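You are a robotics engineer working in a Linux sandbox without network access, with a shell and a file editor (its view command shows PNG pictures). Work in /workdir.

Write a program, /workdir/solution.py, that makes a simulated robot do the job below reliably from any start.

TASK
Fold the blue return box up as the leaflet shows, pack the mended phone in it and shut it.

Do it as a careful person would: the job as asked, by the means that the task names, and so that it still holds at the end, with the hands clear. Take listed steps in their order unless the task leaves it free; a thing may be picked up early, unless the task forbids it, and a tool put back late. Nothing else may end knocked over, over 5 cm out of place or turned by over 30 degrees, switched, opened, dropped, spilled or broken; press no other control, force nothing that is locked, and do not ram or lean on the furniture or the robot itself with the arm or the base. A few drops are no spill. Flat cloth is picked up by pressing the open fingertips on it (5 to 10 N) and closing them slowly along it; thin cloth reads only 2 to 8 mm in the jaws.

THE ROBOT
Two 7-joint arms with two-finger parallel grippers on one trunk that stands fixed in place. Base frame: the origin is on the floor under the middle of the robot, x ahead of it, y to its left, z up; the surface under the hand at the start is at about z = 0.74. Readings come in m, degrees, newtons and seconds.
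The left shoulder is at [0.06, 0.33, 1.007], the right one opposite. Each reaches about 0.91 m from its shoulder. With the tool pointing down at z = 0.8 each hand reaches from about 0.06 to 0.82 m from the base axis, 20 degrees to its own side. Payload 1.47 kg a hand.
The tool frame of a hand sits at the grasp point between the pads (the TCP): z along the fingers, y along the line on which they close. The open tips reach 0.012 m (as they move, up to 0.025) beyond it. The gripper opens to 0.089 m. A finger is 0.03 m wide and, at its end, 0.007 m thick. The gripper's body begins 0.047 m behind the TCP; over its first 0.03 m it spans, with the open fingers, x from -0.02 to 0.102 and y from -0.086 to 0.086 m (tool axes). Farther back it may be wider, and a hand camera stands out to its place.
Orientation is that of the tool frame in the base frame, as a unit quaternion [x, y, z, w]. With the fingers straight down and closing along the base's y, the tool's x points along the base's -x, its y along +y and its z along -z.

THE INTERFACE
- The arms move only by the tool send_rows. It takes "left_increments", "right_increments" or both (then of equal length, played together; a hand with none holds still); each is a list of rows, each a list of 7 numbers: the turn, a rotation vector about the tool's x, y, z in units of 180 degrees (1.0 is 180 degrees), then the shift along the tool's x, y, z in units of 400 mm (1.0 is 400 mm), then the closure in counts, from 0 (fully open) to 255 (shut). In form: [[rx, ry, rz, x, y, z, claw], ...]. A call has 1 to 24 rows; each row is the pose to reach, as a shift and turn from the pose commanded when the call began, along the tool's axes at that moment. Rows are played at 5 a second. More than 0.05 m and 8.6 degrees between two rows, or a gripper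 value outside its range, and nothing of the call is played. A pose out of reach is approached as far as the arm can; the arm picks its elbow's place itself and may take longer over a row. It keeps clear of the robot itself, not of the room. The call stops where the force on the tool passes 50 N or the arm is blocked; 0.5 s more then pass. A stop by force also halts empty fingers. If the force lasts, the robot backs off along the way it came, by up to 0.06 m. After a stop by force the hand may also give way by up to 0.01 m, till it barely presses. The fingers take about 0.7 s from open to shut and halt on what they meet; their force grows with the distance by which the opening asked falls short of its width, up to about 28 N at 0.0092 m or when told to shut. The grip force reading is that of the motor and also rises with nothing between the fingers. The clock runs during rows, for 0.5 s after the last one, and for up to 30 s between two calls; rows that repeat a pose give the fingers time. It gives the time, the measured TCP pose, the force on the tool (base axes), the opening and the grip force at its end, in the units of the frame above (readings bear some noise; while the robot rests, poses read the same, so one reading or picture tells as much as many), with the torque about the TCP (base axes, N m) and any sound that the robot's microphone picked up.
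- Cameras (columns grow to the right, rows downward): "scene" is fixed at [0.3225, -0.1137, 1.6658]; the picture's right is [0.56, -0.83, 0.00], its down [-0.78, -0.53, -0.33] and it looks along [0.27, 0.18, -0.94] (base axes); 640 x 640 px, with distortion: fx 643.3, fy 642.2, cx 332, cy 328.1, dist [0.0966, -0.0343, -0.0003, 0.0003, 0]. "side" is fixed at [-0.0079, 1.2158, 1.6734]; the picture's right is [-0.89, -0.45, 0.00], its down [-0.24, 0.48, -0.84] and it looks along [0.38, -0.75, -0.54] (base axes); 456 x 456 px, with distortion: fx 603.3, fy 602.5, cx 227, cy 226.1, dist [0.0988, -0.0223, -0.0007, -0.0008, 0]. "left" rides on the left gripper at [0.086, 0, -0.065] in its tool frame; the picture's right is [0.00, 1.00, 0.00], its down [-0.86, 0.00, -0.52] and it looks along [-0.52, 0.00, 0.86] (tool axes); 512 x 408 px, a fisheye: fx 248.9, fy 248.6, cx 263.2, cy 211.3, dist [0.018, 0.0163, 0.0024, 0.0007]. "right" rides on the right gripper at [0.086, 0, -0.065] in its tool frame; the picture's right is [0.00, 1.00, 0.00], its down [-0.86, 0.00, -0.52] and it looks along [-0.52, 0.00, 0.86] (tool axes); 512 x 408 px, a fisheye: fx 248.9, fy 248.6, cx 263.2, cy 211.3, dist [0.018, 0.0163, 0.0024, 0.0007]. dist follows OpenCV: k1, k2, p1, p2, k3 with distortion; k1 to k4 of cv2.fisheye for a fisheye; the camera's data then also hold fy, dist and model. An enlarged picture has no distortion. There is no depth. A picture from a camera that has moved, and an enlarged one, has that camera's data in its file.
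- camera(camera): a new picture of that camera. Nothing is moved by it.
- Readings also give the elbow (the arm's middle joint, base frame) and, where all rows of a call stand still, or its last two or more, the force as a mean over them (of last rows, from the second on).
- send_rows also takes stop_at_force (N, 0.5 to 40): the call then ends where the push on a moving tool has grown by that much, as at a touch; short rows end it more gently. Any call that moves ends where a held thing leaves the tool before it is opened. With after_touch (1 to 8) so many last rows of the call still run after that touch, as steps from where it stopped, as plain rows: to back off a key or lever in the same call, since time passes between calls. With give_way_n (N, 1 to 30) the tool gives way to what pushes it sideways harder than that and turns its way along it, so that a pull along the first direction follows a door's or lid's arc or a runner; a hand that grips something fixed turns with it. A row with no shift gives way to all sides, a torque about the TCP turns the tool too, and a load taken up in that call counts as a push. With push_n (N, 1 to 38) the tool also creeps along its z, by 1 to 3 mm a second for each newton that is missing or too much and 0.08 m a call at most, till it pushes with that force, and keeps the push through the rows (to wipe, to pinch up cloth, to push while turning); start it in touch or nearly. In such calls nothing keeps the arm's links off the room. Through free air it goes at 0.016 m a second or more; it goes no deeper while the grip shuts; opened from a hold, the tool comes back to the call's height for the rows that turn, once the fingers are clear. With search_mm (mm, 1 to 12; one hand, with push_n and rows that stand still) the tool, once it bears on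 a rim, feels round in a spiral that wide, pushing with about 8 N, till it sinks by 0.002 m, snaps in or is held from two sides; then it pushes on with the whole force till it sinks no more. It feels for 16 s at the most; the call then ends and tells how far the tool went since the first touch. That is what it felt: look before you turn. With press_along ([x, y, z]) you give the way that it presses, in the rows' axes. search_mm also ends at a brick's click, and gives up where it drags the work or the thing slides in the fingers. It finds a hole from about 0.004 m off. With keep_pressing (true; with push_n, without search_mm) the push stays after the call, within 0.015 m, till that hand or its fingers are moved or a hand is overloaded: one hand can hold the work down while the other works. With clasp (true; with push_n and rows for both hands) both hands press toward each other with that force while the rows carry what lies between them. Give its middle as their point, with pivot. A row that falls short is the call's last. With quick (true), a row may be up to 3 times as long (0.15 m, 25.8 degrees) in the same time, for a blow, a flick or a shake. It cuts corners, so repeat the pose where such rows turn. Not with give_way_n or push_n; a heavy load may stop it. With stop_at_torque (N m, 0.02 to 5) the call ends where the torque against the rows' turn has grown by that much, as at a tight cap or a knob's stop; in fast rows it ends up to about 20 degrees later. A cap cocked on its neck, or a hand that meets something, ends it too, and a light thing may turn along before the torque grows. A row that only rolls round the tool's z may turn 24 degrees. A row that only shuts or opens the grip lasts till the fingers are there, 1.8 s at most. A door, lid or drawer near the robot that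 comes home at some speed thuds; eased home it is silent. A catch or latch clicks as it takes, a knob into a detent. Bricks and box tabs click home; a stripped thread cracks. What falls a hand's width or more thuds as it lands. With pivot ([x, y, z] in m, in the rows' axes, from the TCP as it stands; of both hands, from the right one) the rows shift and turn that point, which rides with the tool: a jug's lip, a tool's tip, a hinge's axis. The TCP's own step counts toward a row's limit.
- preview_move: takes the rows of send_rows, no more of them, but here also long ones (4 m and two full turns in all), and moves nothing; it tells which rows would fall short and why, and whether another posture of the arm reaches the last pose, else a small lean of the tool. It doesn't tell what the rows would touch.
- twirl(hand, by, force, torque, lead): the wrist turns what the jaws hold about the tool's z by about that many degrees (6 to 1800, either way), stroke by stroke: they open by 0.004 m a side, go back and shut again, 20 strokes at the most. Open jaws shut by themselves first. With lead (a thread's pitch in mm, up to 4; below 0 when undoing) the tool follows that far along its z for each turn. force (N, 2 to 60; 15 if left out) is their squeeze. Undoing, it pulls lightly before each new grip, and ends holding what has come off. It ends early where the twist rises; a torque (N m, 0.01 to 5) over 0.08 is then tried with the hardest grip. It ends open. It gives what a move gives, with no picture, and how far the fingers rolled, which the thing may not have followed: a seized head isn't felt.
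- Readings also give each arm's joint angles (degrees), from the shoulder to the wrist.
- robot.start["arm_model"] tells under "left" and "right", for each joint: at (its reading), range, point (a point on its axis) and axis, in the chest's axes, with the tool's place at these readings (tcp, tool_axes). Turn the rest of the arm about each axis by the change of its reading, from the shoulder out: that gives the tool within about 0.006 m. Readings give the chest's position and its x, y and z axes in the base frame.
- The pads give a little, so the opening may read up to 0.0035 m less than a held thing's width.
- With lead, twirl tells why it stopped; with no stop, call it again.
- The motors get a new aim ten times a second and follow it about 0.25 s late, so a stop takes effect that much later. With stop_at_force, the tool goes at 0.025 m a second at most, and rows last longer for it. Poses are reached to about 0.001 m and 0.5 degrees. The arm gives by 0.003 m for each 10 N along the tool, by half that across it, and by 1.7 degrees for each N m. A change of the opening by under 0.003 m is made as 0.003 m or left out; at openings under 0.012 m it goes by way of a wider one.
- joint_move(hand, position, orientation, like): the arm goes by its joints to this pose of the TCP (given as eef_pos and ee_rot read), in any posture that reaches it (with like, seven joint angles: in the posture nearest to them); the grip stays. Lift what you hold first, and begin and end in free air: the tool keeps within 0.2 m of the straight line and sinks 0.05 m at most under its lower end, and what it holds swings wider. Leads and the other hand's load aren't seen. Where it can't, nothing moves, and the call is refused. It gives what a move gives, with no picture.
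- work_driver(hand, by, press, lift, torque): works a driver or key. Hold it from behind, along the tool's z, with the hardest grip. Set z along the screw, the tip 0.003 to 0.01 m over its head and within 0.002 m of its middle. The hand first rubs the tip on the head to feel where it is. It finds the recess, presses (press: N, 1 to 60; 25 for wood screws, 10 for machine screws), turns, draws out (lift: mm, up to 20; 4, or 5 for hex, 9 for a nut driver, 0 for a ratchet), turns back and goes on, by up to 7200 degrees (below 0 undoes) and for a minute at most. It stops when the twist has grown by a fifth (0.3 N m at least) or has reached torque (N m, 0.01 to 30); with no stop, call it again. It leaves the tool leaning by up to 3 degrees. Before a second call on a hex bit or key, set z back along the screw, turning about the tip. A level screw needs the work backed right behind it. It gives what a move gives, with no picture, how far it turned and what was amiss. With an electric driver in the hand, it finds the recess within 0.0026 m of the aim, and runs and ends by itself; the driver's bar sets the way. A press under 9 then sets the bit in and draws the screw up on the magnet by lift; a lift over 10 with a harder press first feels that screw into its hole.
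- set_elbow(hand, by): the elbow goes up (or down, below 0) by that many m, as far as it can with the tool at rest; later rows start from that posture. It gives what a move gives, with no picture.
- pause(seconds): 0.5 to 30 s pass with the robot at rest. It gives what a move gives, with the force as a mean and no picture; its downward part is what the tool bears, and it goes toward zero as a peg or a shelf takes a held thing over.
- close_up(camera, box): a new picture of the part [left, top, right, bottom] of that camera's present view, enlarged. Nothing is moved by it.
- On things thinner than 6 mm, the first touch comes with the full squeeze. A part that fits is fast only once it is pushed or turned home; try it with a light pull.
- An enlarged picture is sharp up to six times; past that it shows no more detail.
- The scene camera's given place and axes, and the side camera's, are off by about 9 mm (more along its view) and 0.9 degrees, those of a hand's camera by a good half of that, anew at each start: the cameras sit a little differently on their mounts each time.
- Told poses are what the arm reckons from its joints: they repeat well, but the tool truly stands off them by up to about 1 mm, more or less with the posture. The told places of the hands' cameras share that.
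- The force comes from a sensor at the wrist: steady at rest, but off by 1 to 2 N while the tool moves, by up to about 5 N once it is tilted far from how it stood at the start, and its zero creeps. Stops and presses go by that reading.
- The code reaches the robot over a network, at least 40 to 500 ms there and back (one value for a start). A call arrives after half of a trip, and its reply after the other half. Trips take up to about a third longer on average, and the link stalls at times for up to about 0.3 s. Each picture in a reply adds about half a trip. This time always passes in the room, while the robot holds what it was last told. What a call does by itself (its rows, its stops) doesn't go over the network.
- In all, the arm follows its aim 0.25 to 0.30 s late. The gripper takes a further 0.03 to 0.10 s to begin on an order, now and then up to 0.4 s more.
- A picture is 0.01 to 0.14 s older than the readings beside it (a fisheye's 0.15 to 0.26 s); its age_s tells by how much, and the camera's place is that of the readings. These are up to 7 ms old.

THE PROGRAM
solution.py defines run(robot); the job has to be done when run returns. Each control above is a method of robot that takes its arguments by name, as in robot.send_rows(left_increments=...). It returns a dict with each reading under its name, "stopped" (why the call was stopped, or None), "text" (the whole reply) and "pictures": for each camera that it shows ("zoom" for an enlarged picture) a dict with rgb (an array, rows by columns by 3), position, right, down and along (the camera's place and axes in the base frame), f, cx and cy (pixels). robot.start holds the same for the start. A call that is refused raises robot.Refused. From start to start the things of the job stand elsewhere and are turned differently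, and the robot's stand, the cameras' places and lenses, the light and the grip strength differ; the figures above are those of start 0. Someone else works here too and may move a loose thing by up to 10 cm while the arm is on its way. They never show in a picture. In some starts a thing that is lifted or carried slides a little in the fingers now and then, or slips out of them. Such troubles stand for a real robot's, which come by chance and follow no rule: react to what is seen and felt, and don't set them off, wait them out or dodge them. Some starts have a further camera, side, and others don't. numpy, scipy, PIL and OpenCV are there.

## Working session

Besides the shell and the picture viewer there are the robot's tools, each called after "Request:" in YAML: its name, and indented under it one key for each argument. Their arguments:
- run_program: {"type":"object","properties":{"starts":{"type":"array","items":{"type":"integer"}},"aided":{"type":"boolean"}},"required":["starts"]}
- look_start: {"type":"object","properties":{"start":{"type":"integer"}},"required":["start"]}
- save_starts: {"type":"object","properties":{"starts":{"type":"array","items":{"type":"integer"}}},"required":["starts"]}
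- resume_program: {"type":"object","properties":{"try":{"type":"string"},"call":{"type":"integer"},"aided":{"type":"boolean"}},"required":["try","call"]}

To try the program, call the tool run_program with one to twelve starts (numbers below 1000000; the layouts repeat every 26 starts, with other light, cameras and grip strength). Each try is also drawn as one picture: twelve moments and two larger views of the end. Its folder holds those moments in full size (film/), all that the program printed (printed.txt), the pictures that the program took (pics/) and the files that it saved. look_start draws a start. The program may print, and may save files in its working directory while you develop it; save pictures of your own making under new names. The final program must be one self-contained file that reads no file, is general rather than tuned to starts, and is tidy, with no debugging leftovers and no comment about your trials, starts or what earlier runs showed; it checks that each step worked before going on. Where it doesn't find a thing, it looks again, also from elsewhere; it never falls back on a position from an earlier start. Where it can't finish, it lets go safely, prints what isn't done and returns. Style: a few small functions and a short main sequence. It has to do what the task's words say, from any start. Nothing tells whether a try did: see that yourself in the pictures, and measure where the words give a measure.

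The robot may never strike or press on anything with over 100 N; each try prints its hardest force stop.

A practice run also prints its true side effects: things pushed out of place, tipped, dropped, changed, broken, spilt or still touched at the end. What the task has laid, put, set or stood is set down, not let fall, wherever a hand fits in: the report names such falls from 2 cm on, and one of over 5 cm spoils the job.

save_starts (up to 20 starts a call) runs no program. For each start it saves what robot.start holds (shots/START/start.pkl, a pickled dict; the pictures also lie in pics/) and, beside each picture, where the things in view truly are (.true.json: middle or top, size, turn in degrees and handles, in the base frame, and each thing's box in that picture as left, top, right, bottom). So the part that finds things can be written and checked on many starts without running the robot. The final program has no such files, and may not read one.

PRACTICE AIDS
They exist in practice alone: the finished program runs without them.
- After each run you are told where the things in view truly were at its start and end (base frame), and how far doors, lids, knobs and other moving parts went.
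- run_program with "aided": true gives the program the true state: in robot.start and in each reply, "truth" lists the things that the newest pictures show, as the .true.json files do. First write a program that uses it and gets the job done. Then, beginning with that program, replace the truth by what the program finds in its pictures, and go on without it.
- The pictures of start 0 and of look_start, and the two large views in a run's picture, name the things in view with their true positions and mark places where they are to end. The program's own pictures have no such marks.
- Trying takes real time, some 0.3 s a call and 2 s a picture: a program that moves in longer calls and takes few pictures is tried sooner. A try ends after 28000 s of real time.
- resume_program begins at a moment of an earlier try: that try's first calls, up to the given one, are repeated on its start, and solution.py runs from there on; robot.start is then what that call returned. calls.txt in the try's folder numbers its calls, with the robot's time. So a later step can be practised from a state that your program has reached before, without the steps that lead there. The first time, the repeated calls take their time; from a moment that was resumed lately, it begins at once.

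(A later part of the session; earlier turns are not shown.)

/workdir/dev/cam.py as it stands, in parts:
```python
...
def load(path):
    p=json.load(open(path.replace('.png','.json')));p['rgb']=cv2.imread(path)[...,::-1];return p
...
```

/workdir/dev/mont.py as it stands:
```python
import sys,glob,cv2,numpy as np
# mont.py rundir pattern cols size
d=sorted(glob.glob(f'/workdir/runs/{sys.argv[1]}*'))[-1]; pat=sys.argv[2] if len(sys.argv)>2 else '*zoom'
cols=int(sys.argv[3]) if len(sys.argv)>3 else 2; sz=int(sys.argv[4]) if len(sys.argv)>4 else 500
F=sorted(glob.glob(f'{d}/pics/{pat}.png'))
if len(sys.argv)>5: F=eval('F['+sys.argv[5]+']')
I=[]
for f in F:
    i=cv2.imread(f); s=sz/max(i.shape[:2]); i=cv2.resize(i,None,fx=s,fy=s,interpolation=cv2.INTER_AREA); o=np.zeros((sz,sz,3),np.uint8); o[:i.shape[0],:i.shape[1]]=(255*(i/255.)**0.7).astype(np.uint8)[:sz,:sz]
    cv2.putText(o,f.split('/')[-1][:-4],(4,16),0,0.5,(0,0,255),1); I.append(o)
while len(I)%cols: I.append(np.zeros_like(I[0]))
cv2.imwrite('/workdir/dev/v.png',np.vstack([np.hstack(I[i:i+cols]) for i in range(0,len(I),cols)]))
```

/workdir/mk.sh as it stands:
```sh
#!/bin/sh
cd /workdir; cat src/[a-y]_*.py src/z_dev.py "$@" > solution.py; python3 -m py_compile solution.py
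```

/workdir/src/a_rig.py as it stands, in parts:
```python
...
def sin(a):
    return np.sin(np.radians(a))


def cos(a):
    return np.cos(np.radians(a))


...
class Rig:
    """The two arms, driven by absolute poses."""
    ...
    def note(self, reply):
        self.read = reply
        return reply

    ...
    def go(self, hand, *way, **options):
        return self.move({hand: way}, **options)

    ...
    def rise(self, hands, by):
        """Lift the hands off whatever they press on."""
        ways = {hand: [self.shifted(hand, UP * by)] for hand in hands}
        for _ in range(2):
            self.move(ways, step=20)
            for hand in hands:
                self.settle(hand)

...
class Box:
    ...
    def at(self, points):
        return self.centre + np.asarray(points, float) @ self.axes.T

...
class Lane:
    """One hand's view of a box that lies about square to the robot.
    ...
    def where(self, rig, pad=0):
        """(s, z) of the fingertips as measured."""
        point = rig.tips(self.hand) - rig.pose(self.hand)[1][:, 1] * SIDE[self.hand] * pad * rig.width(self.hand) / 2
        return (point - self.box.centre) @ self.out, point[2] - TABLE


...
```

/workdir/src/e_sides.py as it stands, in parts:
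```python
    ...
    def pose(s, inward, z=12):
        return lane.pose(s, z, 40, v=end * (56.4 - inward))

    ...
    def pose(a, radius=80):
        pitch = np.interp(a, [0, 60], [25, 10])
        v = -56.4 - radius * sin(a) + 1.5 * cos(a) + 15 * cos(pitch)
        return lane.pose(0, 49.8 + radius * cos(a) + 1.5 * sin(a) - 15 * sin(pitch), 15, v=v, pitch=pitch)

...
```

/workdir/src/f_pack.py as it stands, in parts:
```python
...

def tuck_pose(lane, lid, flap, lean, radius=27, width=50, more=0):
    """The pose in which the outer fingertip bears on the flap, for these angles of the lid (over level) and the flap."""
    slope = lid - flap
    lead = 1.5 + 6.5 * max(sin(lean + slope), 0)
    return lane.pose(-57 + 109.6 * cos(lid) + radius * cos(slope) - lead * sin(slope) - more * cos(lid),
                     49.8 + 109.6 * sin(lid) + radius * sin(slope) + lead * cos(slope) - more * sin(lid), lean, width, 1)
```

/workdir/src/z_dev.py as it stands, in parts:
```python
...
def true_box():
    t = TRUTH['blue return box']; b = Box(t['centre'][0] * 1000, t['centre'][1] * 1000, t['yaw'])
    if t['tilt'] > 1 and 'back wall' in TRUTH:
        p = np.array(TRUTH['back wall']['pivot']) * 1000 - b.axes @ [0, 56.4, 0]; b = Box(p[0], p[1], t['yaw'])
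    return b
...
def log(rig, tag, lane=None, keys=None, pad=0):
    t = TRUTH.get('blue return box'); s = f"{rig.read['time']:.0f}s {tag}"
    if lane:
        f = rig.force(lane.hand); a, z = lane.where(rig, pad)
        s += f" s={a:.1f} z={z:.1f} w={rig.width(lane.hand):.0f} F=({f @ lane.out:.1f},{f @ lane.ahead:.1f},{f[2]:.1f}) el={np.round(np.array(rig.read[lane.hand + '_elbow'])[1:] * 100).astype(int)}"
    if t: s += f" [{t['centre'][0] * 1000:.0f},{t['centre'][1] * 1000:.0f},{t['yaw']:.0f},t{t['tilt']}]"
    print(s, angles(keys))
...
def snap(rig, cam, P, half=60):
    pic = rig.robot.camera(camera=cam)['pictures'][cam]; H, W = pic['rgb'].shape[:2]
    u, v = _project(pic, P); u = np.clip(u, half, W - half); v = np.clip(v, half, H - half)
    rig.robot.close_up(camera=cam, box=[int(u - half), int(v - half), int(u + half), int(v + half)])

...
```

Request:
resume_program:
  try: "045_start6"
  call: 198
  aided: true

```text
start 6: the program ran to its end; ended at 523 s after 29 calls; force stops 0; side effects: none; picture: runs/046_start6/film.png
truly, at the start (base frame, m): blue return box middle [0.458, 0.104, 0.741], turned -96.0 degrees; mended phone middle [0.56, -0.242, 0.748], turned 41.0 degrees; blue return box inside top [0.462, 0.104, 0.743], turned -96.0 degrees; blue return box left inner wall middle [0.475, 0.28, 0.741], turned to 0.0 degrees (shut 90.0, open 0.0); blue return box left wall top middle [0.473, 0.253, 0.741], turned to 0.0 degrees (shut 90.0, open 0.0); blue return box left outer wall middle [0.47, 0.226, 0.741], turned to 0.0 degrees (shut 90.0, open 0.0); blue return box left back ear middle [0.548, 0.215, 0.741], turned to 0.0 degrees (shut 90.0, open 0.0); blue return box right inner wall middle [0.44, -0.072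, 0.741], turned to 0.0 degrees (shut 90.0, open 0.0); blue return box left front ear middle [0.391, 0.231, 0.741], turned to -0.0 degrees (shut 90.0, open 0.0); blue return box left lid wing middle [0.629, 0.192, 0.741], turned to 0.0 degrees (shut 90.0, open 0.0); blue return box right wall top middle [0.443, -0.045, 0.741], turned to 0.0 degrees (shut 90.0, open 0.0); blue return box right outer wall middle [0.445, -0.018, 0.741], turned to 0.0 degrees (shut 90.0, open 0.0); blue return box back wall middle [0.538, 0.096, 0.741], turned to -0.0 degrees (shut 90.0, open 0.0); blue return box right front ear middle [0.367, -0.007, 0.741], turned to -0.0 degrees (shut 90.0, open 0.0); blue return box right back ear middle [0.525, -0.022, 0.741], turned to 0.0 degrees (shut 90.0, open 0.0); blue return box front wall middle [0.378, 0.112, 0.741], turned to 0.0 degrees (shut 90.0, open 0.0)
truly, at the end (base frame, m): blue return box middle [0.492, 0.002, 0.741], turned 0.0 degrees; mended phone middle [0.492, 0.007, 0.751], turned 89.0 degrees; blue return box inside top [0.492, 0.006, 0.743], turned 0.0 degrees; blue return box back wall middle [0.492, 0.058, 0.766], turned to 90.9 degrees (shut 90.0, open 0.0); blue return box lid middle [0.492, 0.052, 0.844], turned to 4.5 degrees (shut 90.0, open 0.0); blue return box left lid wing middle [0.404, 0.035, 0.844], turned to 87.5 degrees (shut 90.0, open 0.0); blue return box right lid wing middle [0.579, 0.035, 0.844], turned to 89.0 degrees (shut 90.0, open 0.0); blue return box right back ear middle [0.587, 0.034, 0.764], turned to 89.5 degrees (shut 90.0, open 0.0); blue return box tuck flap middle [0.492, 0.033, 0.913], turned to 40.2 degrees (shut 90.0, open 0.0); blue return box left wall top middle [0.397,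 0.002, 0.79], turned to 81.7 degrees (shut 90.0, open 0.0); blue return box left inner wall middle [0.4, 0.002, 0.767], turned to 97.3 degrees (shut 90.0, open 0.0); blue return box right wall top middle [0.587, 0.002, 0.79], turned to 80.8 degrees (shut 90.0, open 0.0); blue return box right inner wall middle [0.583, 0.002, 0.767], turned to 98.2 degrees (shut 90.0, open 0.0); blue return box left outer wall middle [0.393, 0.002, 0.766], turned to 89.5 degrees (shut 90.0, open 0.0); blue return box right outer wall middle [0.59, 0.002, 0.766], turned to 89.5 degrees (shut 90.0, open 0.0); blue return box front wall middle [0.492, -0.054, 0.765], turned to 90.1 degrees (shut 90.0, open 0.0)
truly, parts that move: blue return box left inner wall turns from 90 (shut) to 0 (open) degrees: 0 at the start, 0 to 109.8 on the way, 97.3 at the end; blue return box left wall top turns from 90 (shut) to 0 (open) degrees: 0 at the start, 0 to 81.9 on the way, 81.7 at the end; blue return box left outer wall turns from 90 (shut) to 0 (open) degrees: 0 at the start, 0 to 90.5 on the way, 89.5 at the end; blue return box left back ear turns from 90 (shut) to 0 (open) degrees: 0 at the start, 0 to 0 on the way, 0 at the end; blue return box right inner wall turns from 90 (shut) to 0 (open) degrees: 0 at the start, 0 to 108.9 on the way, 98.2 at the end; blue return box left front ear turns from 90 (shut) to 0 (open) degrees: -0 at the start, -0 to 90.1 on the way, 89.5 at the end; blue return box left lid wing turns from 90 (shut) to 0 (open) degrees: 0 at the start, 0 to 87.6 on the way, 87.5 at the end; blue return box right wall top turns from 90 (shut) to 0 (open) degrees: 0 at the start, 0 to 88.3 on the way, 80.8 at the end
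474s pinched 9.6 [483,48,90,t0] fw=89 bw=89 l=-40 tf=47 llw=88 rlw=89
481s swivelled [490,1,0,t0] fw=89 bw=89 l=-40 tf=47 llw=88 rlw=89
{'name': 'mended phone', 'centre': [0.56, -0.242, 0.748], 'size': [0.05, 0.118, 0.017], 'yaw': 41.0, 'tilt': 0, 'foot_top_z': [0.74, 0.757]}
488s phone 49.9 [490,1,0,t0] bw=89 fw=89 l=-40 lfe=90 liw=97 llw=88 low=90 lwt=82 rbe=90 rfe=90 riw=98 rlw=89 row=90 rwt=81 tf=47
[-0.2  0.5 -0.2] [-0.3  0.6 -1.2] {'name': 'mended phone', 'centre': [0.559, -0.242, 0.834], 'size': [0.05, 0.118, 0.017], 'yaw': 41.0, 'tilt': 0, 'foot_top_z': [0.826, 0.843]}
497s down s=-4.2 z=5.8 w=50 F=(-0.3,-0.7,-0.7) el=[-22 123] [490,1,0,t0] fw=89 bw=89 l=-40 tf=47 llw=88 rlw=89
{'name': 'mended phone', 'centre': [0.491, 0.006, 0.751], 'size': [0.05, 0.118, 0.017], 'yaw': 90.0, 'tilt': 0, 'foot_top_z': [0.743, 0.76]}
506s front pinched s=56.6 z=20.0 w=3 F=(1.2,-2.6,5.4) el=[-26 127] [491,2,0,t0] fw=90 bw=89 l=-40 tf=47 llw=88 rlw=89
509s lid s=110.2 z=121.9 w=0 F=(1.2,0.3,0.2) el=[ 32 129] [491,2,0,t0] fw=90 bw=90 l=-29 tf=47 llw=88 rlw=89
510s lid s=66.1 z=135.6 w=0 F=(1.3,0.2,-0.1) el=[ 31 129] [492,2,0,t1] fw=90 bw=91 l=-4 tf=47 llw=88 rlw=89
512s lid s=28.2 z=127.2 w=0 F=(7.2,0.4,4.3) el=[ 30 129] [494,0,-1,t0] fw=89 bw=92 l=18 tf=29 llw=88 rlw=89
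523s lid up s=90.9 z=35.5 w=0 F=(0.2,0.6,0.5) el=[ 31 127] [492,2,0,t0] fw=90 bw=91 l=4 tf=40 llw=88 rlw=89
```

View /workdir/runs/046_start6/film.png

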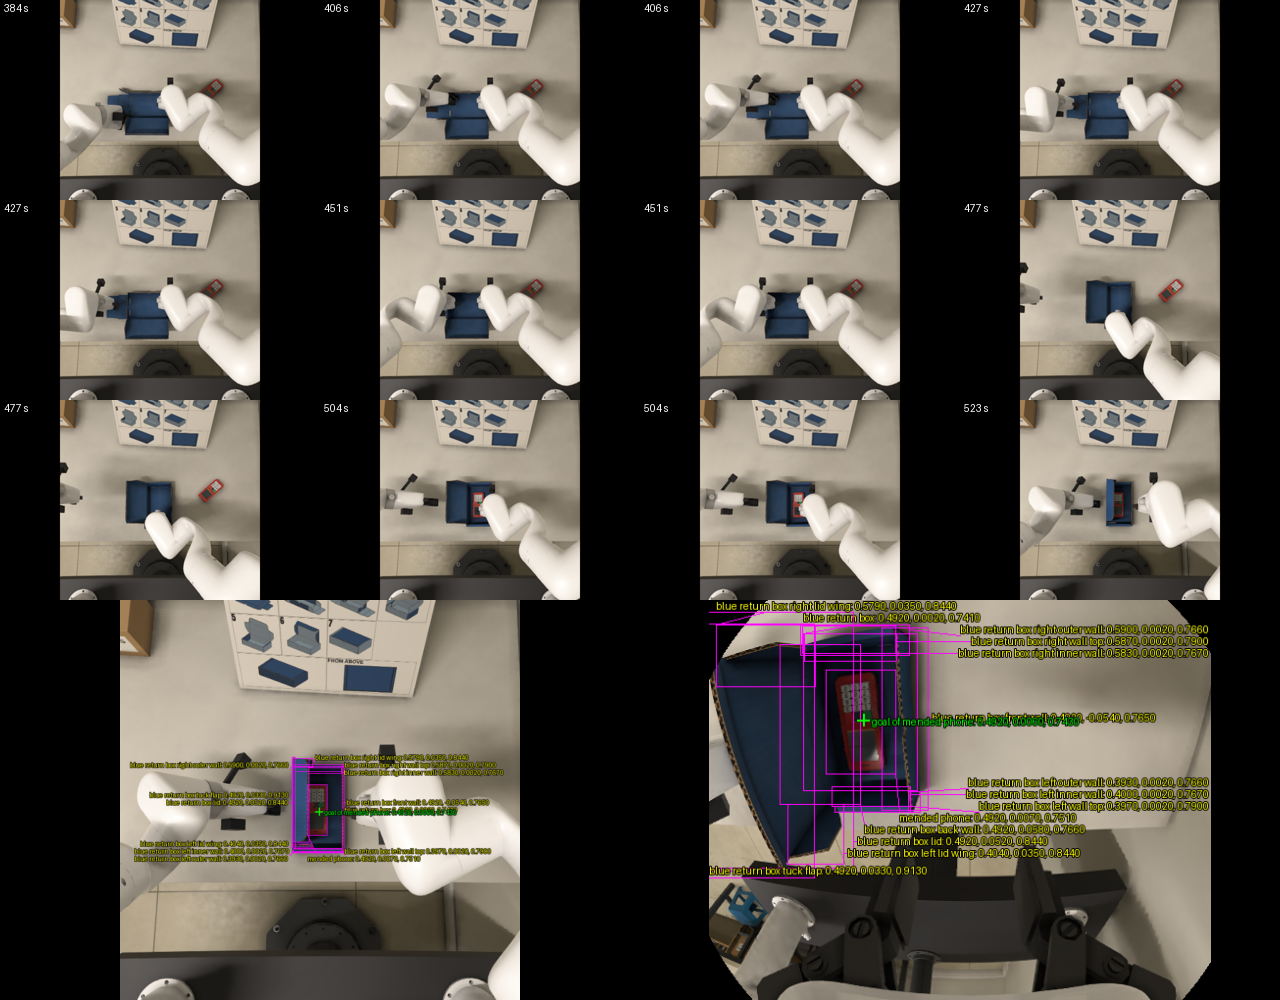

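```bash
cd /workdir; tail -3 runs/046_start6/calls.txt; cat > dev/w8.py <<'EOF'
def run(robot):
    global K
    rig = Rig(robot); K = 'fw bw l tf llw rlw'
    box = true_box(); L, R = Lane(box, 'left'), Lane(box, 'right', -35)
    rig.go('left', L.pose(64, 36, 40), step=10); log(rig, 'backstop', L, K)
    rig.go('right', R.pose(40, 230, 5, 50), tuck_pose(R, 88, 30, 5), step=25)
    for lid, flap in ((80, 55), (75, 65), (70, 75), (62, 86), (55, 95), (48, 103), (42, 110), (36, 114), (30, 117)):
        rig.go('right', tuck_pose(R, lid, flap, min(45, 85 - lid)), step=8); log(rig, f'tuck {lid} {flap}', R, K, 1)
    snap(rig, 'side', box.at((0, 0, 60)), 50)
EOF
./mk.sh dev/w8.py
```

```text
225 519.6 s send_rows
226 521.3 s send_rows
227 523.4 s send_rows
```

Request:
resume_program:
  try: "046_start6"
  call: 227
  aided: true

```text
start 6: the program ran to its end; ended at 540 s after 13 calls; force stops 0; side effects: return box back is still touched; return box lid is still touched; return box flap is still touched; picture: runs/047_start6/film.png
truly, at the start (base frame, m): blue return box middle [0.458, 0.104, 0.741], turned -96.0 degrees; mended phone middle [0.56, -0.242, 0.748], turned 41.0 degrees; blue return box inside top [0.462, 0.104, 0.743], turned -96.0 degrees; blue return box left inner wall middle [0.475, 0.28, 0.741], turned to 0.0 degrees (shut 90.0, open 0.0); blue return box left wall top middle [0.473, 0.253, 0.741], turned to 0.0 degrees (shut 90.0, open 0.0); blue return box left outer wall middle [0.47, 0.226, 0.741], turned to 0.0 degrees (shut 90.0, open 0.0); blue return box left back ear middle [0.548, 0.215, 0.741], turned to 0.0 degrees (shut 90.0, open 0.0); blue return box right inner wall middle [0.44, -0.072, 0.741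], turned to 0.0 degrees (shut 90.0, open 0.0); blue return box left front ear middle [0.391, 0.231, 0.741], turned to -0.0 degrees (shut 90.0, open 0.0); blue return box left lid wing middle [0.629, 0.192, 0.741], turned to 0.0 degrees (shut 90.0, open 0.0); blue return box right wall top middle [0.443, -0.045, 0.741], turned to 0.0 degrees (shut 90.0, open 0.0); blue return box right outer wall middle [0.445, -0.018, 0.741], turned to 0.0 degrees (shut 90.0, open 0.0); blue return box back wall middle [0.538, 0.096, 0.741], turned to -0.0 degrees (shut 90.0, open 0.0); blue return box right front ear middle [0.367, -0.007, 0.741], turned to -0.0 degrees (shut 90.0, open 0.0); blue return box right back ear middle [0.525, -0.022, 0.741], turned to 0.0 degrees (shut 90.0, open 0.0); blue return box front wall middle [0.378, 0.112, 0.741], turned to 0.0 degrees (shut 90.0, open 0.0)
truly, at the end (base frame, m): blue return box middle [0.492, 0.005, 0.741], turned -1.0 degrees; mended phone middle [0.492, 0.01, 0.751], turned 89.0 degrees; blue return box inside top [0.492, 0.009, 0.743], turned -1.0 degrees; blue return box tuck flap middle [0.492, -0.032, 0.845], turned to 100.0 degrees (shut 90.0, open 0.0); blue return box back wall middle [0.493, 0.061, 0.766], turned to 91.2 degrees (shut 90.0, open 0.0); blue return box lid middle [0.492, 0.02, 0.826], turned to 46.8 degrees (shut 90.0, open 0.0); blue return box left lid wing middle [0.404, 0.008, 0.815], turned to 87.5 degrees (shut 90.0, open 0.0); blue return box front wall middle [0.491, -0.051, 0.765], turned to 90.1 degrees (shut 90.0, open 0.0); blue return box left wall top middle [0.397, 0.006, 0.79], turned to 81.7 degrees (shut 90.0, open 0.0); blue return box left inner wall middle [0.401, 0.006,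 0.767], turned to 97.3 degrees (shut 90.0, open 0.0); blue return box left outer wall middle [0.393, 0.006, 0.766], turned to 89.5 degrees (shut 90.0, open 0.0); blue return box right lid wing middle [0.579, 0.006, 0.815], turned to 88.9 degrees (shut 90.0, open 0.0); blue return box right wall top middle [0.587, 0.004, 0.79], turned to 80.8 degrees (shut 90.0, open 0.0); blue return box right inner wall middle [0.583, 0.004, 0.767], turned to 98.2 degrees (shut 90.0, open 0.0); blue return box right outer wall middle [0.59, 0.004, 0.766], turned to 89.5 degrees (shut 90.0, open 0.0); blue return box right front ear middle [0.587, -0.028, 0.764], turned to 89.5 degrees (shut 90.0, open 0.0)
truly, parts that move: blue return box left inner wall turns from 90 (shut) to 0 (open) degrees: 0 at the start, 0 to 98.6 on the way, 97.3 at the end; blue return box left wall top turns from 90 (shut) to 0 (open) degrees: 0 at the start, 0 to 81.9 on the way, 81.7 at the end; blue return box left outer wall turns from 90 (shut) to 0 (open) degrees: 0 at the start, 0 to 89.6 on the way, 89.5 at the end; blue return box left back ear turns from 90 (shut) to 0 (open) degrees: 0 at the start, 0 to 0 on the way, 0 at the end; blue return box right inner wall turns from 90 (shut) to 0 (open) degrees: 0 at the start, 0 to 98.2 on the way, 98.2 at the end; blue return box left front ear turns from 90 (shut) to 0 (open) degrees: -0 at the start, -0 to -0 on the way, -0 at the end; blue return box left lid wing turns from 90 (shut) to 0 (open) degrees: 0 at the start, 0 to 87.6 on the way, 87.5 at the end; blue return box right wall top turns from 90 (shut) to 0 (open) degrees: 0 at the start, 0 to 80.9 on the way, 80.8 at the end
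525s backstop s=63.3 z=35.7 w=0 F=(0.4,0.7,0.0) el=[ 30 126] [492,2,0,t0] fw=90 bw=91 l=4 tf=40 llw=88 rlw=89
529s tuck 80 55 s=-15.9 z=173.5 w=50 F=(-0.7,-0.5,0.3) el=[-26 128] [492,2,0,t0] fw=90 bw=91 l=10 tf=49 llw=88 rlw=89
531s tuck 75 65 s=-3.7 z=163.8 w=50 F=(0.3,-0.4,1.5) el=[-27 129] [492,2,0,t0] fw=90 bw=91 l=15 tf=60 llw=88 rlw=89
532s tuck 70 75 s=7.4 z=152.5 w=50 F=(0.1,-0.9,1.9) el=[-28 129] [492,2,0,t0] fw=90 bw=91 l=21 tf=71 llw=88 rlw=89
533s tuck 62 86 s=19.4 z=137.0 w=50 F=(1.5,-1.0,3.0) el=[-29 129] [492,2,0,t0] fw=90 bw=91 l=29 tf=85 llw=88 rlw=89
535s tuck 55 95 s=27.7 z=123.5 w=50 F=(1.3,-1.1,2.7) el=[-30 129] [492,5,-1,t0] fw=90 bw=91 l=37 tf=89 llw=88 rlw=89
536s tuck 48 103 s=34.0 z=110.5 w=51 F=(2.6,-0.1,3.3) el=[-30 129] [492,5,-1,t0] fw=90 bw=91 l=42 tf=96 llw=88 rlw=89
537s tuck 42 110 s=37.2 z=98.6 w=52 F=(2.2,-0.3,2.8) el=[-30 129] [492,5,-1,t0] fw=90 bw=91 l=43 tf=100 llw=88 rlw=89
538s tuck 36 114 s=39.6 z=87.9 w=52 F=(2.1,0.8,2.7) el=[-30 129] [492,5,-1,t0] fw=90 bw=91 l=44 tf=98 llw=88 rlw=89
540s tuck 30 117 s=40.7 z=77.4 w=51 F=(1.8,0.1,2.6) el=[-30 129] [492,5,-1,t0] fw=90 bw=91 l=47 tf=101 llw=88 rlw=89
```

```bash
cd /workdir; python3 - <<'EOF'
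s=open('src/f_pack.py').read()
i=s.index('def tuck_pose')
s=s[:i]+'''def tuck_pose(lane, lid, flap, radius=27, width=36):
    """The pose with the outer fingertip on the flap and the inner one on the lid, for these angles (the lid's over level)."""
    slope = lid - flap
    s = 109.6 * cos(lid) + radius * cos(slope) - 1.5 * sin(slope)
    z = 109.6 * sin(lid) + radius * sin(slope) + 1.5 * cos(slope)
    depth = 1.5 + s * sin(lid) - z * cos(lid)
    lean = max(np.degrees(np.arcsin(min(depth / width, 1))) - lid, 0) if lid < 60 else 0
    return lane.pose(s - 59, z + 49.8, lean, width, 1)
'''
open('src/f_pack.py','w').write(s)
EOF
cat > dev/w8.py <<'EOF'
def run(robot):
    global K
    rig = Rig(robot); K = 'fw bw l tf llw rlw'
    box = true_box(); L, R = Lane(box, 'left'), Lane(box, 'right', -35)
    rig.go('left', L.pose(63, 36, 40), step=10); log(rig, 'backstop', L, K)
    rig.go('right', R.pose(20, 230, 0, 36), tuck_pose(R, 88, 30), step=25)
    for lid, flap in ((80, 55), (70, 75), (62, 88), (55, 98), (48, 106), (42, 112), (36, 116), (30, 118), (25, 118), (21, 116), (18, 112)):
        rig.go('right', tuck_pose(R, lid, flap), step=8); log(rig, f'tuck {lid} {flap}', R, K, 1)
    snap(rig, 'side', box.at((0, 0, 60)), 50)
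    s, z = R.where(rig, -1); print(s, z)
    rig.go('right', R.pose(s, z - 2, 0, 50, -1), gape=4, swing=5); log(rig, 'level', R, K, -1)
    for z in (68, 62, 56, 52, 49, 46):
        rig.go('right', *[R.pose(s + 3, z, 0, 50, -1)] * 2, step=4); log(rig, f'press {z}', R, K, -1)
    print(rig.read['text'])
    rig.note(robot.pause(seconds=15))
    rig.go('right', R.pose(s + 3, 70, 0, 50, -1), step=5); rig.rise(['right'], 50); log(rig, 'off', R, K, -1)
    rig.go('left', L.pose(120, 60, 40)); rig.note(robot.pause(seconds=10)); log(rig, 'later', R, K, -1)
    snap(rig, 'side', box.at((0, 0, 60)), 50)
EOF
./mk.sh dev/w8.py
```

```text
(no output)
```

Request:
resume_program:
  try: "046_start6"
  call: 227
  aided: true

```text
start 6: the program ran to its end; ended at 581 s after 30 calls; force stops 0; side effects: none; picture: runs/048_start6/film.png
truly, at the start (base frame, m): blue return box middle [0.458, 0.104, 0.741], turned -96.0 degrees; mended phone middle [0.56, -0.242, 0.748], turned 41.0 degrees; blue return box inside top [0.462, 0.104, 0.743], turned -96.0 degrees; blue return box left inner wall middle [0.475, 0.28, 0.741], turned to 0.0 degrees (shut 90.0, open 0.0); blue return box left wall top middle [0.473, 0.253, 0.741], turned to 0.0 degrees (shut 90.0, open 0.0); blue return box left outer wall middle [0.47, 0.226, 0.741], turned to 0.0 degrees (shut 90.0, open 0.0); blue return box left back ear middle [0.548, 0.215, 0.741], turned to 0.0 degrees (shut 90.0, open 0.0); blue return box right inner wall middle [0.44, -0.072, 0.741], turned to 0.0 degrees (shut 90.0, open 0.0); blue return box left front ear middle [0.391, 0.231, 0.741], turned to -0.0 degrees (shut 90.0, open 0.0); blue return box left lid wing middle [0.629, 0.192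, 0.741], turned to 0.0 degrees (shut 90.0, open 0.0); blue return box right wall top middle [0.443, -0.045, 0.741], turned to 0.0 degrees (shut 90.0, open 0.0); blue return box right outer wall middle [0.445, -0.018, 0.741], turned to 0.0 degrees (shut 90.0, open 0.0); blue return box back wall middle [0.538, 0.096, 0.741], turned to -0.0 degrees (shut 90.0, open 0.0); blue return box right front ear middle [0.367, -0.007, 0.741], turned to -0.0 degrees (shut 90.0, open 0.0); blue return box right back ear middle [0.525, -0.022, 0.741], turned to 0.0 degrees (shut 90.0, open 0.0); blue return box front wall middle [0.378, 0.112, 0.741], turned to 0.0 degrees (shut 90.0, open 0.0)
truly, at the end (base frame, m): blue return box middle [0.492, 0.003, 0.741], turned -1.0 degrees; blue return box inside top [0.492, 0.007, 0.743], turned -1.0 degrees; blue return box back wall middle [0.493, 0.059, 0.766], turned to 91.0 degrees (shut 90.0, open 0.0); blue return box lid middle [0.492, 0.004, 0.787], turned to 91.4 degrees (shut 90.0, open 0.0); blue return box left wall top middle [0.397, 0.005, 0.79], turned to 81.7 degrees (shut 90.0, open 0.0); blue return box front wall middle [0.491, -0.054, 0.765], turned to 89.4 degrees (shut 90.0, open 0.0); blue return box tuck flap middle [0.491, -0.051, 0.764], turned to 88.0 degrees (shut 90.0, open 0.0); blue return box left lid wing middle [0.404, 0.004, 0.77], turned to 88.7 degrees (shut 90.0, open 0.0); blue return box left inner wall middle [0.4, 0.004, 0.767], turned to 97.3 degrees (shut 90.0, open 0.0); blue return box left outer wall middle [0.393, 0.005, 0.766], turned to 89.5 degrees (shut 90.0, open 0.0); blue return box right back ear middle [0.587, 0.033, 0.764], turned to 89.5 degrees (shut 90.0, open 0.0); blue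 return box right wall top middle [0.587, 0.002, 0.79], turned to 80.8 degrees (shut 90.0, open 0.0); blue return box right lid wing middle [0.579, 0.001, 0.77], turned to 88.9 degrees (shut 90.0, open 0.0); blue return box right inner wall middle [0.583, 0.002, 0.767], turned to 98.2 degrees (shut 90.0, open 0.0); blue return box right outer wall middle [0.59, 0.002, 0.766], turned to 89.5 degrees (shut 90.0, open 0.0); blue return box right front ear middle [0.586, -0.03, 0.764], turned to 89.5 degrees (shut 90.0, open 0.0)
truly, parts that move: blue return box left inner wall turns from 90 (shut) to 0 (open) degrees: 0 at the start, 0 to 97.3 on the way, 97.3 at the end; blue return box left wall top turns from 90 (shut) to 0 (open) degrees: 0 at the start, 0 to 81.7 on the way, 81.7 at the end; blue return box left outer wall turns from 90 (shut) to 0 (open) degrees: 0 at the start, 0 to 89.5 on the way, 89.5 at the end; blue return box left back ear turns from 90 (shut) to 0 (open) degrees: 0 at the start, 0 to 0 on the way, 0 at the end; blue return box right inner wall turns from 90 (shut) to 0 (open) degrees: 0 at the start, 0 to 98.2 on the way, 98.2 at the end; blue return box left front ear turns from 90 (shut) to 0 (open) degrees: -0 at the start, -0 to 89.5 on the way, 89.5 at the end; blue return box left lid wing turns from 90 (shut) to 0 (open) degrees: 0 at the start, 0 to 88.7 on the way, 88.7 at the end; blue return box right wall top turns from 90 (shut) to 0 (open) degrees: 0 at the start, 0 to 80.8 on the way, 80.8 at the end
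 el=[-27 128] [493,5,0,t0] fw=90 bw=91 l=50 tf=107 llw=88 rlw=89
536s tuck 36 116 s=38.4 z=87.9 w=36 F=(4.8,-0.5,3.7) el=[-28 128] [493,6,-1,t0] fw=90 bw=91 l=56 tf=111 llw=88 rlw=89
538s tuck 30 118 s=41.2 z=77.6 w=36 F=(4.9,-0.7,3.5) el=[-28 129] [493,6,-1,t0] fw=90 bw=91 l=62 tf=112 llw=88 rlw=89
538s tuck 25 118 s=43.3 z=68.5 w=36 F=(5.4,-0.7,2.8) el=[-29 128] [493,6,-1,t0] fw=90 bw=91 l=67 tf=111 llw=88 rlw=89
539s tuck 21 116 s=45.4 z=61.1 w=36 F=(4.3,-1.1,2.4) el=[-29 128] [493,6,-1,t0] fw=90 bw=91 l=71 tf=108 llw=88 rlw=89
540s tuck 18 112 s=46.9 z=56.6 w=36 F=(4.0,-0.4,2.2) el=[-30 128] [493,6,-1,t0] fw=90 bw=91 l=74 tf=104 llw=88 rlw=89
15.851327817710573 74.87587907611828
543s level s=16.5 z=71.7 w=48 F=(-0.2,-0.6,0.0) el=[-26 128] [492,3,-1,t0] fw=90 bw=91 l=73 tf=101 llw=88 rlw=89
544s press 68 s=17.1 z=68.9 w=49 F=(-1.4,-1.1,2.9) el=[-26 128] [492,3,-1,t0] fw=90 bw=91 l=75 tf=100 llw=88 rlw=89
545s press 62 s=18.4 z=62.7 w=48 F=(0.1,-1.8,3.0) el=[-26 127] [492,3,-1,t0] fw=90 bw=91 l=80 tf=98 llw=88 rlw=89
547s press 56 s=18.1 z=55.9 w=49 F=(-0.2,-1.2,2.9) el=[-26 127] [492,3,-1,t0] fw=90 bw=91 l=85 tf=94 llw=88 rlw=89
548s press 52 s=19.1 z=51.6 w=48 F=(0.1,-0.5,2.9) el=[-26 127] [492,3,-1,t0] fw=89 bw=91 l=89 tf=91 llw=88 rlw=89
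549s press 49 s=19.1 z=48.6 w=48 F=(0.4,-0.5,2.5) el=[-26 127] [492,3,-1,t0] fw=89 bw=91 l=91 tf=88 llw=89 rlw=89
550s press 46 s=16.9 z=47.4 w=49 F=(-0.6,-1.5,5.5) el=[-26 127] [492,3,-1,t0] fw=89 bw=91 l=91 tf=88 llw=89 rlw=89
time: 550.0
left_eef_pos: [0.4915, 0.0803, 0.7951]
left_ee_rot: [0.939, 0.001, 0.0, 0.344]
left_ft_force: [0.7, 0.2, 0.2]
left_torque: [-0.01, 0.1, -0.05]
left_gripper_width: 0.0
left_finger_force: 22.4
left_joint angles: [6.8, 20.1, 12.7, 128.9, 66.1, 37.1, -38.2]
left_elbow: [0.2059, 0.301, 1.265]
right_eef_pos: [0.4578, -0.0397, 0.8099]
right_ee_rot: [1.0, -0.001, 0.001, -0.003]
right_ft_force: [-1.5, 0.6, 5.5]
right_torque: [0.1, 0.0, -0.02]
right_gripper_width: 0.0493
right_finger_force: 1.0
right_joint angles: [27.8, 17.5, 8.4, 123.1, -3.6, 39.3, 38.6]
right_elbow: [0.1779, -0.2591, 1.271]
right joints allow a turn about the tool's z of: [180.0, -250.0]
chest position: [-0.0001, -0.0001, 1.007]
chest axes: [[1.0, 0.0, 0.0001], [0.0, 1.0, 0.0], [-0.0001, 0.0, 1.0]]
569s off s=19.8 z=119.7 w=48 F=(-0.2,-0.6,-0.3) el=[-28 129] [492,3,-1,t0] fw=89 bw=91 l=91 tf=88 llw=89 rlw=89
581s later s=19.7 z=119.7 w=48 F=(-0.4,-0.5,-0.2) el=[-28 129] [492,3,-1,t0] fw=89 bw=91 l=91 tf=88 llw=89 rlw=89
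```

```bash
cd /workdir; python3 dev/mont.py 048 '*zoom' 2 600; head -12 runs/048_start6/printed.txt; ls runs/048_start6 runs/048_start6/film
```

```text
525s backstop s=62.4 z=36.2 w=0 F=(0.7,0.7,0.3) el=[ 30 126] [492,2,0,t0] fw=90 bw=91 l=4 tf=40 llw=88 rlw=89
529s tuck 80 55 s=-16.9 z=169.9 w=36 F=(-0.4,-0.4,1.0) el=[-25 128] [492,2,0,t0] fw=90 bw=91 l=10 tf=51 llw=88 rlw=89
531s tuck 70 75 s=4.2 z=152.0 w=36 F=(-0.2,-0.8,1.5) el=[-26 128] [492,2,0,t0] fw=90 bw=91 l=20 tf=72 llw=88 rlw=89
532s tuck 62 88 s=17.0 z=136.8 w=36 F=(0.8,-1.1,2.9) el=[-26 128] [492,4,0,t0] fw=90 bw=91 l=30 tf=83 llw=88 rlw=89
533s tuck 55 98 s=24.9 z=123.4 w=36 F=(2.2,-0.3,4.1) el=[-26 128] [492,5,0,t0] fw=90 bw=91 l=37 tf=93 llw=88 rlw=89
534s tuck 48 106 s=31.3 z=110.5 w=36 F=(3.2,-2.4,4.6) el=[-27 128] [493,5,0,t0] fw=90 bw=91 l=44 tf=102 llw=88 rlw=89
535s tuck 42 112 s=35.3 z=99.3 w=36 F=(4.8,-1.2,5.1) el=[-27 128] [493,5,0,t0] fw=90 bw=91 l=50 tf=107 llw=88 rlw=89
536s tuck 36 116 s=38.4 z=87.9 w=36 F=(4.8,-0.5,3.7) el=[-28 128] [493,6,-1,t0] fw=90 bw=91 l=56 tf=111 llw=88 rlw=89
538s tuck 30 118 s=41.2 z=77.6 w=36 F=(4.9,-0.7,3.5) el=[-28 129] [493,6,-1,t0] fw=90 bw=91 l=62 tf=112 llw=88 rlw=89
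538s tuck 25 118 s=43.3 z=68.5 w=36 F=(5.4,-0.7,2.8) el=[-29 128] [493,6,-1,t0] fw=90 bw=91 l=67 tf=111 llw=88 rlw=89
539s tuck 21 116 s=45.4 z=61.1 w=36 F=(4.3,-1.1,2.4) el=[-29 128] [493,6,-1,t0] fw=90 bw=91 l=71 tf=108 llw=88 rlw=89
540s tuck 18 112 s=46.9 z=56.6 w=36 F=(4.0,-0.4,2.2) el=[-30 128] [493,6,-1,t0] fw=90 bw=91 l=74 tf=104 llw=88 rlw=89
runs/048_start6:
calls.txt
film
film.png
pics
printed.txt
solution.py

runs/048_start6/film:
00_521s.png
01_521s.png
02_549s.png
03_549s.png
04_549s.png
05_549s.png
06_581s.png
07_581s.png
08_581s.png
09_581s.png
10_581s.png
11_581s.png
```

View /workdir/dev/v.png

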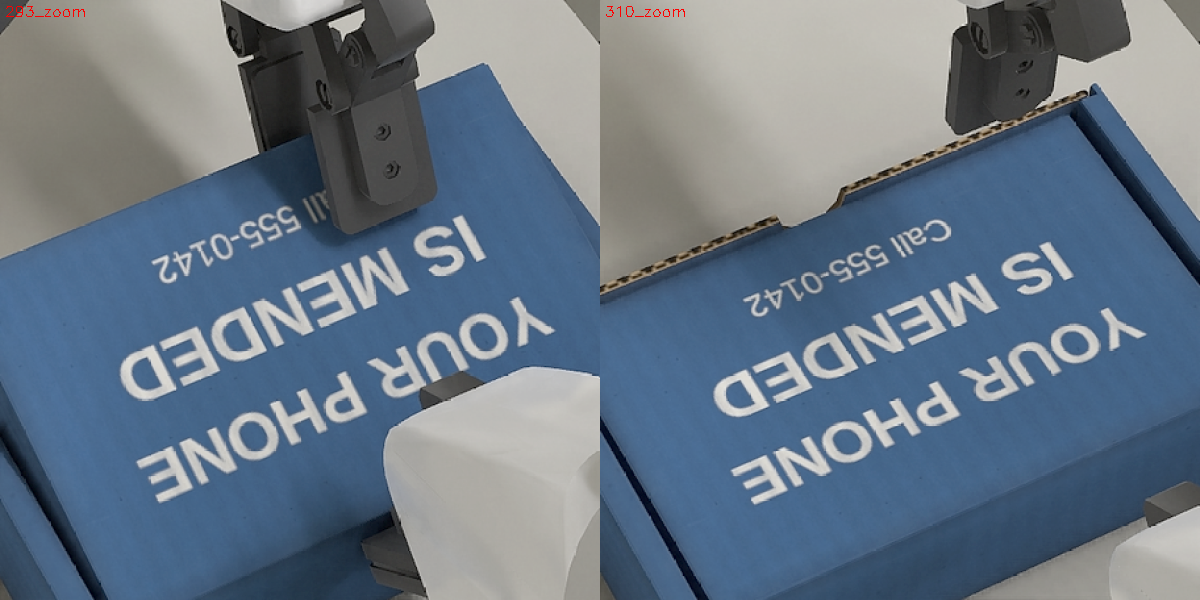

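```bash
cd /workdir; cat dev/p1.py | head -60; cat dev/w3.py dev/w6.py; ls runs | tail -50 | tr '\n' ' '; ls pics | head
```

```text
def catch_edge(rig, lane, edge, force):
    h = lane.hand; P = lambda s, z: lane.pose(s, z, 9, 30, 1)
    rig.go(h, P(edge + 8, 40), P(edge + 8, 10), step=25); rig.go(h, *[rig.aim[h]] * 2); zero = rig.force(h)
    rig.go(h, P(edge + 8, -6), step=3, stop_at_force=2)
    s, z = edge - 3, lane.where(rig, 1)[1]
    for _ in range(10):
        rig.go(h, *[P(s, z)] * 3, step=4)
        f = rig.force(h) - zero; n = f @ lane.out
        if n > force - 1 + 0.5 * max(f[2], 0): break
        s -= np.clip((force - n) * 0.7, 1, 3.5); z += np.clip((f[2] - 0.5) * 0.4, -0.3, 1)
    return s, z

def run(robot):
    rig = Rig(robot); K = 'fw bw l tf'
    for h in SIDE: park(rig, h)
    box = square_up(rig, TrueEyes(rig))
    L, R = Lane(box, 'left', -32), Lane(box, 'right', -32)
    rig.move({'left': [L.pose(85, 60, 15)], 'right': [R.pose(125, 60, 9, 30, 1)]})
    log(rig, 'ready', R, K)
    rig.go('left', L.pose(85, 14, 15), step=25); rig.press('left', 20); log(rig, 'hold', L, K)
    s, z = catch_edge(rig, R, 104.5, 6); log(rig, 'caught', R, K, 1)
    rig.go('right', *[R.pose(s - 160 * (1 - cos(a)) - a * 0.03, z + 160 * sin(a), 9 + a * 0.6, 30, 1) for a in range(2, 47, 2)], step=8); log(rig, 'lifted', R, K, 1)
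    rig.go('right', R.pose(100, 125, 35, 30, 1), step=15); log(rig, 'away', R, K)
    rig.go('right', R.pose(135, 60, 35), R.pose(125, 7, 35), step=15); log(rig, 'free', R, K)
    rig.go('right', R.pose(95, 7, 35), step=8); log(rig, 'prop', R, K)
    rig.rise(['left'], 30); log(rig, 'left up', R, K)
    rig.go('left', L.pose(15, 45, 27), L.pose(15, 25, 27), step=20)
    rig.go('left', *[rig.aim['left']] * 8, push_n=15); rig.go('left', *[rig.aim['left']] * 5, push_n=25, keep_pressing=True); log(rig, 'hold', L, K); log(rig, 'prop', R, K)
    def away(): rig.go('right', R.pose(70, 45, 35), R.pose(115, 30, 35), step=10); log(rig, 'rest', R, K); rig.go('right', R.pose(92, 18, 35), R.pose(70, 32, 35), step=8)
    for s, z in ((92, 18), (82, 26), (70, 32), (58, 34), (46, 32)):
        rig.go('right', R.pose(s, z, 35), step=4); log(rig, 'push', R, K)
    away()
    rig.go('right', R.pose(58, 34, 35), R.pose(46, 32, 35), step=4); log(rig, 'push', R, K)
    rig.note(robot.pause(seconds=20)); log(rig, 'held', R, K); away()
    for s, z in ((58, 34), (46, 32), (36, 26), (29, 18), (26, 13), (25, 10)):
        rig.go('right', R.pose(s, z, 35), step=4); log(rig, 'push', R, K)
    rig.go('right', R.pose(36, 35, 35), step=6); away()
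def run(robot):
    global K
    rig = Rig(robot); K = 'fw lfe rfe low row'
    right = Lane(true_box(), 'right', -32)
    rig.go('right', *[behind(right, 56.4, 35, a) for a in np.linspace(35, 120, 10)], step=10); log(rig, 'over', right, K)
    for a in (135, 145, 152, 160, 168):
        rig.go('right', behind(right, 56.4, 36, a), step=5); log(rig, f'over {a}', right, K)
        if TRUTH['front wall']['now'] > 146: break
    rig.note(rig.robot.pause(seconds=12)); log(rig, 'held', right, K)
    rig.go('right', behind(right, 56.4, 35, 125), behind(right, 56.4, 35, 95), right.pose(56.4 + 56, 35, 35), right.pose(120, 80, 30), step=15); log(rig, 'off', right, K)
    K = 'fw bw l tf'
    crease_flap(rig, true_box())
    raise_back(rig, true_box())
    box = true_box()
    swivel(rig, 'right', box, np.array([-35, -62, 18]), wrap(box.yaw, 90), Box(480, 45, 90), np.zeros(3))
    box = true_box(); rig.go('right', *rig.swing('right', box.at((-160, -20, 130)), 0, 0))
    log(rig, 'turned')
def run(robot):
    global K
    rig = Rig(robot); K = 'fw bw l low lwt liw'
    print({k: v for k, v in robot.start.items() if k not in ('pictures', 'truth', 'arm_model', 'text') and 'left' not in k and 'right' not in k})
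    rig.aim['right'] = (*rig.pose('right'), 0); rig.aim['left'] = (*rig.pose('left'), 0)
    box = true_box(); L, R = Lane(box, 'left'), Lane(box, 'right')
    rig.go('right', *[rig.shifted('right', -3 * UP)] * 3); log(rig, 'down', R, K)
    rig.go('left', L.crosswise(88, 16, 32, 30, -56.4)); rig.go('left', L.crosswise(135, 90, 32, 30, -56.4), L.crosswise(190, 130, 0, 0, -40))
    rig.go('left', *rig.swing('left', L.pose(190, 130)[0], L.skew, 0))
    K = 'fw bw l rfe rbe row rwt riw'
    L = Lane(true_box(), 'left')
    fold_ear(rig, L, 1); fold_ear(rig, L, -1)
    raise_edge(rig, L, 98.3, 201.5, 5, ((0, 14, 25, 35, 50, 60), (0, 2.5, 6, 12, 18, 20), (6, 12, 25, 35, 35, 32)))
    roll_wall(rig, L)
    K = 'fw bw l low lwt liw row rwt riw'
    rig.go('left', *[rig.shifted('left', -5 * UP)] * 3); log(rig, 'down', L, K)
    rig.move({h: [rig.shifted(h, 0, 35)] for h in SIDE}); rig.rise(SIDE, 70); log(rig, 'free', L, K)
    rig.move({h.hand: [h.pose(95, 60)] for h in (L, R)})
    rig.move({h.hand: [h.pose(95, 44)] * 4 for h in (L, R)}, step=4); log(rig, 'pressed', L, K)
    rig.rise(SIDE, 70); log(rig, 'free', L, K)
003_start13 004_start6 005_start6 006_start6 007_start6 008_start6 009_start6 010_start6 011_start6 012_start6 013_start6 014_start6 015_start6 016_start6 017_start6 018_start6 019_start6 020_start6 021_start6 022_start6 023_start6 024_start6 025_start6 026_start6 027_start13 027_start6 028_start6 029_start6 030_start6 031_start6 032_start6 033_start6 034_start6 035_start6 036_start6 037_start6 038_start6 039_start6 040_start6 041_start6 042_start6 043_start6 044_start6 045_start6 046_start6 047_start6 048_start6 
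```

```bash
cd /workdir; python3 - <<'EOF'
from PIL import Image
im=Image.open('shots/6/pics/000_scene.png'); print(im.size)
im.crop((150,0,560,190)).resize((1230,570),Image.LANCZOS).save('dev/v.png')
EOF
cat dev/cam.py; python3 -c "
import json;d=json.load(open('shots/6/pics/000_scene.true.json'));print(json.dumps(d)[:1500])"
```

```text
(640, 640)
import numpy as np, cv2, json
def project(pic, P):
    P=np.asarray(P,float); d=P-np.asarray(pic['position'])
    X=d@np.asarray(pic['right']);Y=d@np.asarray(pic['down']);Z=d@np.asarray(pic['along'])
    f=pic['f'];fy=pic.get('fy',f);k=pic.get('dist')
    if pic.get('model')=='fisheye':
        r=np.hypot(X,Y);t=np.arctan2(r,Z);t2=t*t
        s=t*(1+t2*(k[0]+t2*(k[1]+t2*(k[2]+t2*k[3]))))/np.maximum(r,1e-9);x=X*s;y=Y*s
    else:
        x=X/Z;y=Y/Z
        if k is not None:
            r2=x*x+y*y;s=1+r2*(k[0]+r2*(k[1]+r2*k[4]))
            x,y=x*s+2*k[2]*x*y+k[3]*(r2+2*x*x),y*s+k[2]*(r2+2*y*y)+2*k[3]*x*y
    return np.stack([f*x+pic['cx'],fy*y+pic['cy']],-1)
def load(path):
    p=json.load(open(path.replace('.png','.json')));p['rgb']=cv2.imread(path)[...,::-1];return p
def ortho(pic,c,yaw,xr,yr,res,z=0.743):
    xs=np.arange(xr[0],xr[1],res);ys=np.arange(yr[1],yr[0],-res)
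    X,Y=np.meshgrid(xs,ys);a=np.radians(yaw)
    P=np.stack([c[0]+X*np.cos(a)-Y*np.sin(a),c[1]+X*np.sin(a)+Y*np.cos(a),np.full_like(X,z)],-1)
    uv=project(pic,P).astype(np.float32)
    return cv2.remap(np.ascontiguousarray(pic['rgb']),uv[...,0],uv[...,1],cv2.INTER_CUBIC)
{"time_s": 0.0, "things": [{"name": "blue return box", "centre": [0.458, 0.104, 0.741], "size": [0.196, 0.113, 0.003], "yaw": -96.0, "tilt": 0, "foot_top_z": [0.74, 0.743], "box": [176, 314, 318, 405]}, {"name": "mended phone", "centre": [0.56, -0.242, 0.748], "size": [0.05, 0.118, 0.017], "yaw": 41.0, "tilt": 0, "foot_top_z": [0.74, 0.757], "box": [443, 252, 523, 327]}, {"name": "blue return box inside", "top": [0.462, 0.104, 0.743], "size": [0.152, 0.086], "yaw": -96.0}, {"name": "blue return box left inner wall", "centre": [0.475, 0.28, 0.741], "handles": [[0.477, 0.296, 0.741]], "moves": "turns", "axis": [0.99, -0.1, 0.0], "pivot": [0.473, 0.257, 0.741], "now": 0.0, "shut_open": [90.0, 0.0], "box": [106, 312, 149, 386]}, {"name": "blue return box left wall top", "centre": [0.473, 0.253, 0.741], "moves": "turns", "axis": [0.99, -0.1, 0.0], "pivot": [0.472, 0.25, 0.741], "now": 0.0, "shut_open": [90.0, 0.0], "box": [138, 313, 153, 387]}, {"name": "blue return box left outer wall", "centre": [0.47, 0.226, 0.741], "moves": "turns", "axis": [0.99, -0.1, 0.0], "pivot": [0.468, 0.202, 0.741], "now": 0.0, "shut_open": [90.0, 0.0], "box": [142, 311, 187, 392]}, {"name": "blue return box left back ear", "centre": [0.548, 0.215, 0.741], "handles": [[0.546, 0.235, 0.741]], "moves": "turns", "axis": [0.99, -0.1, 0.0], "pivot": [0.548, 0.191, 0.741], "now": 0.0, "shut_open": [90.0, 0.0], "box": [153, 285, 192, 313]}, {"name": "blue return box right inner wall", "centre": [0.44, -0.072,
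```

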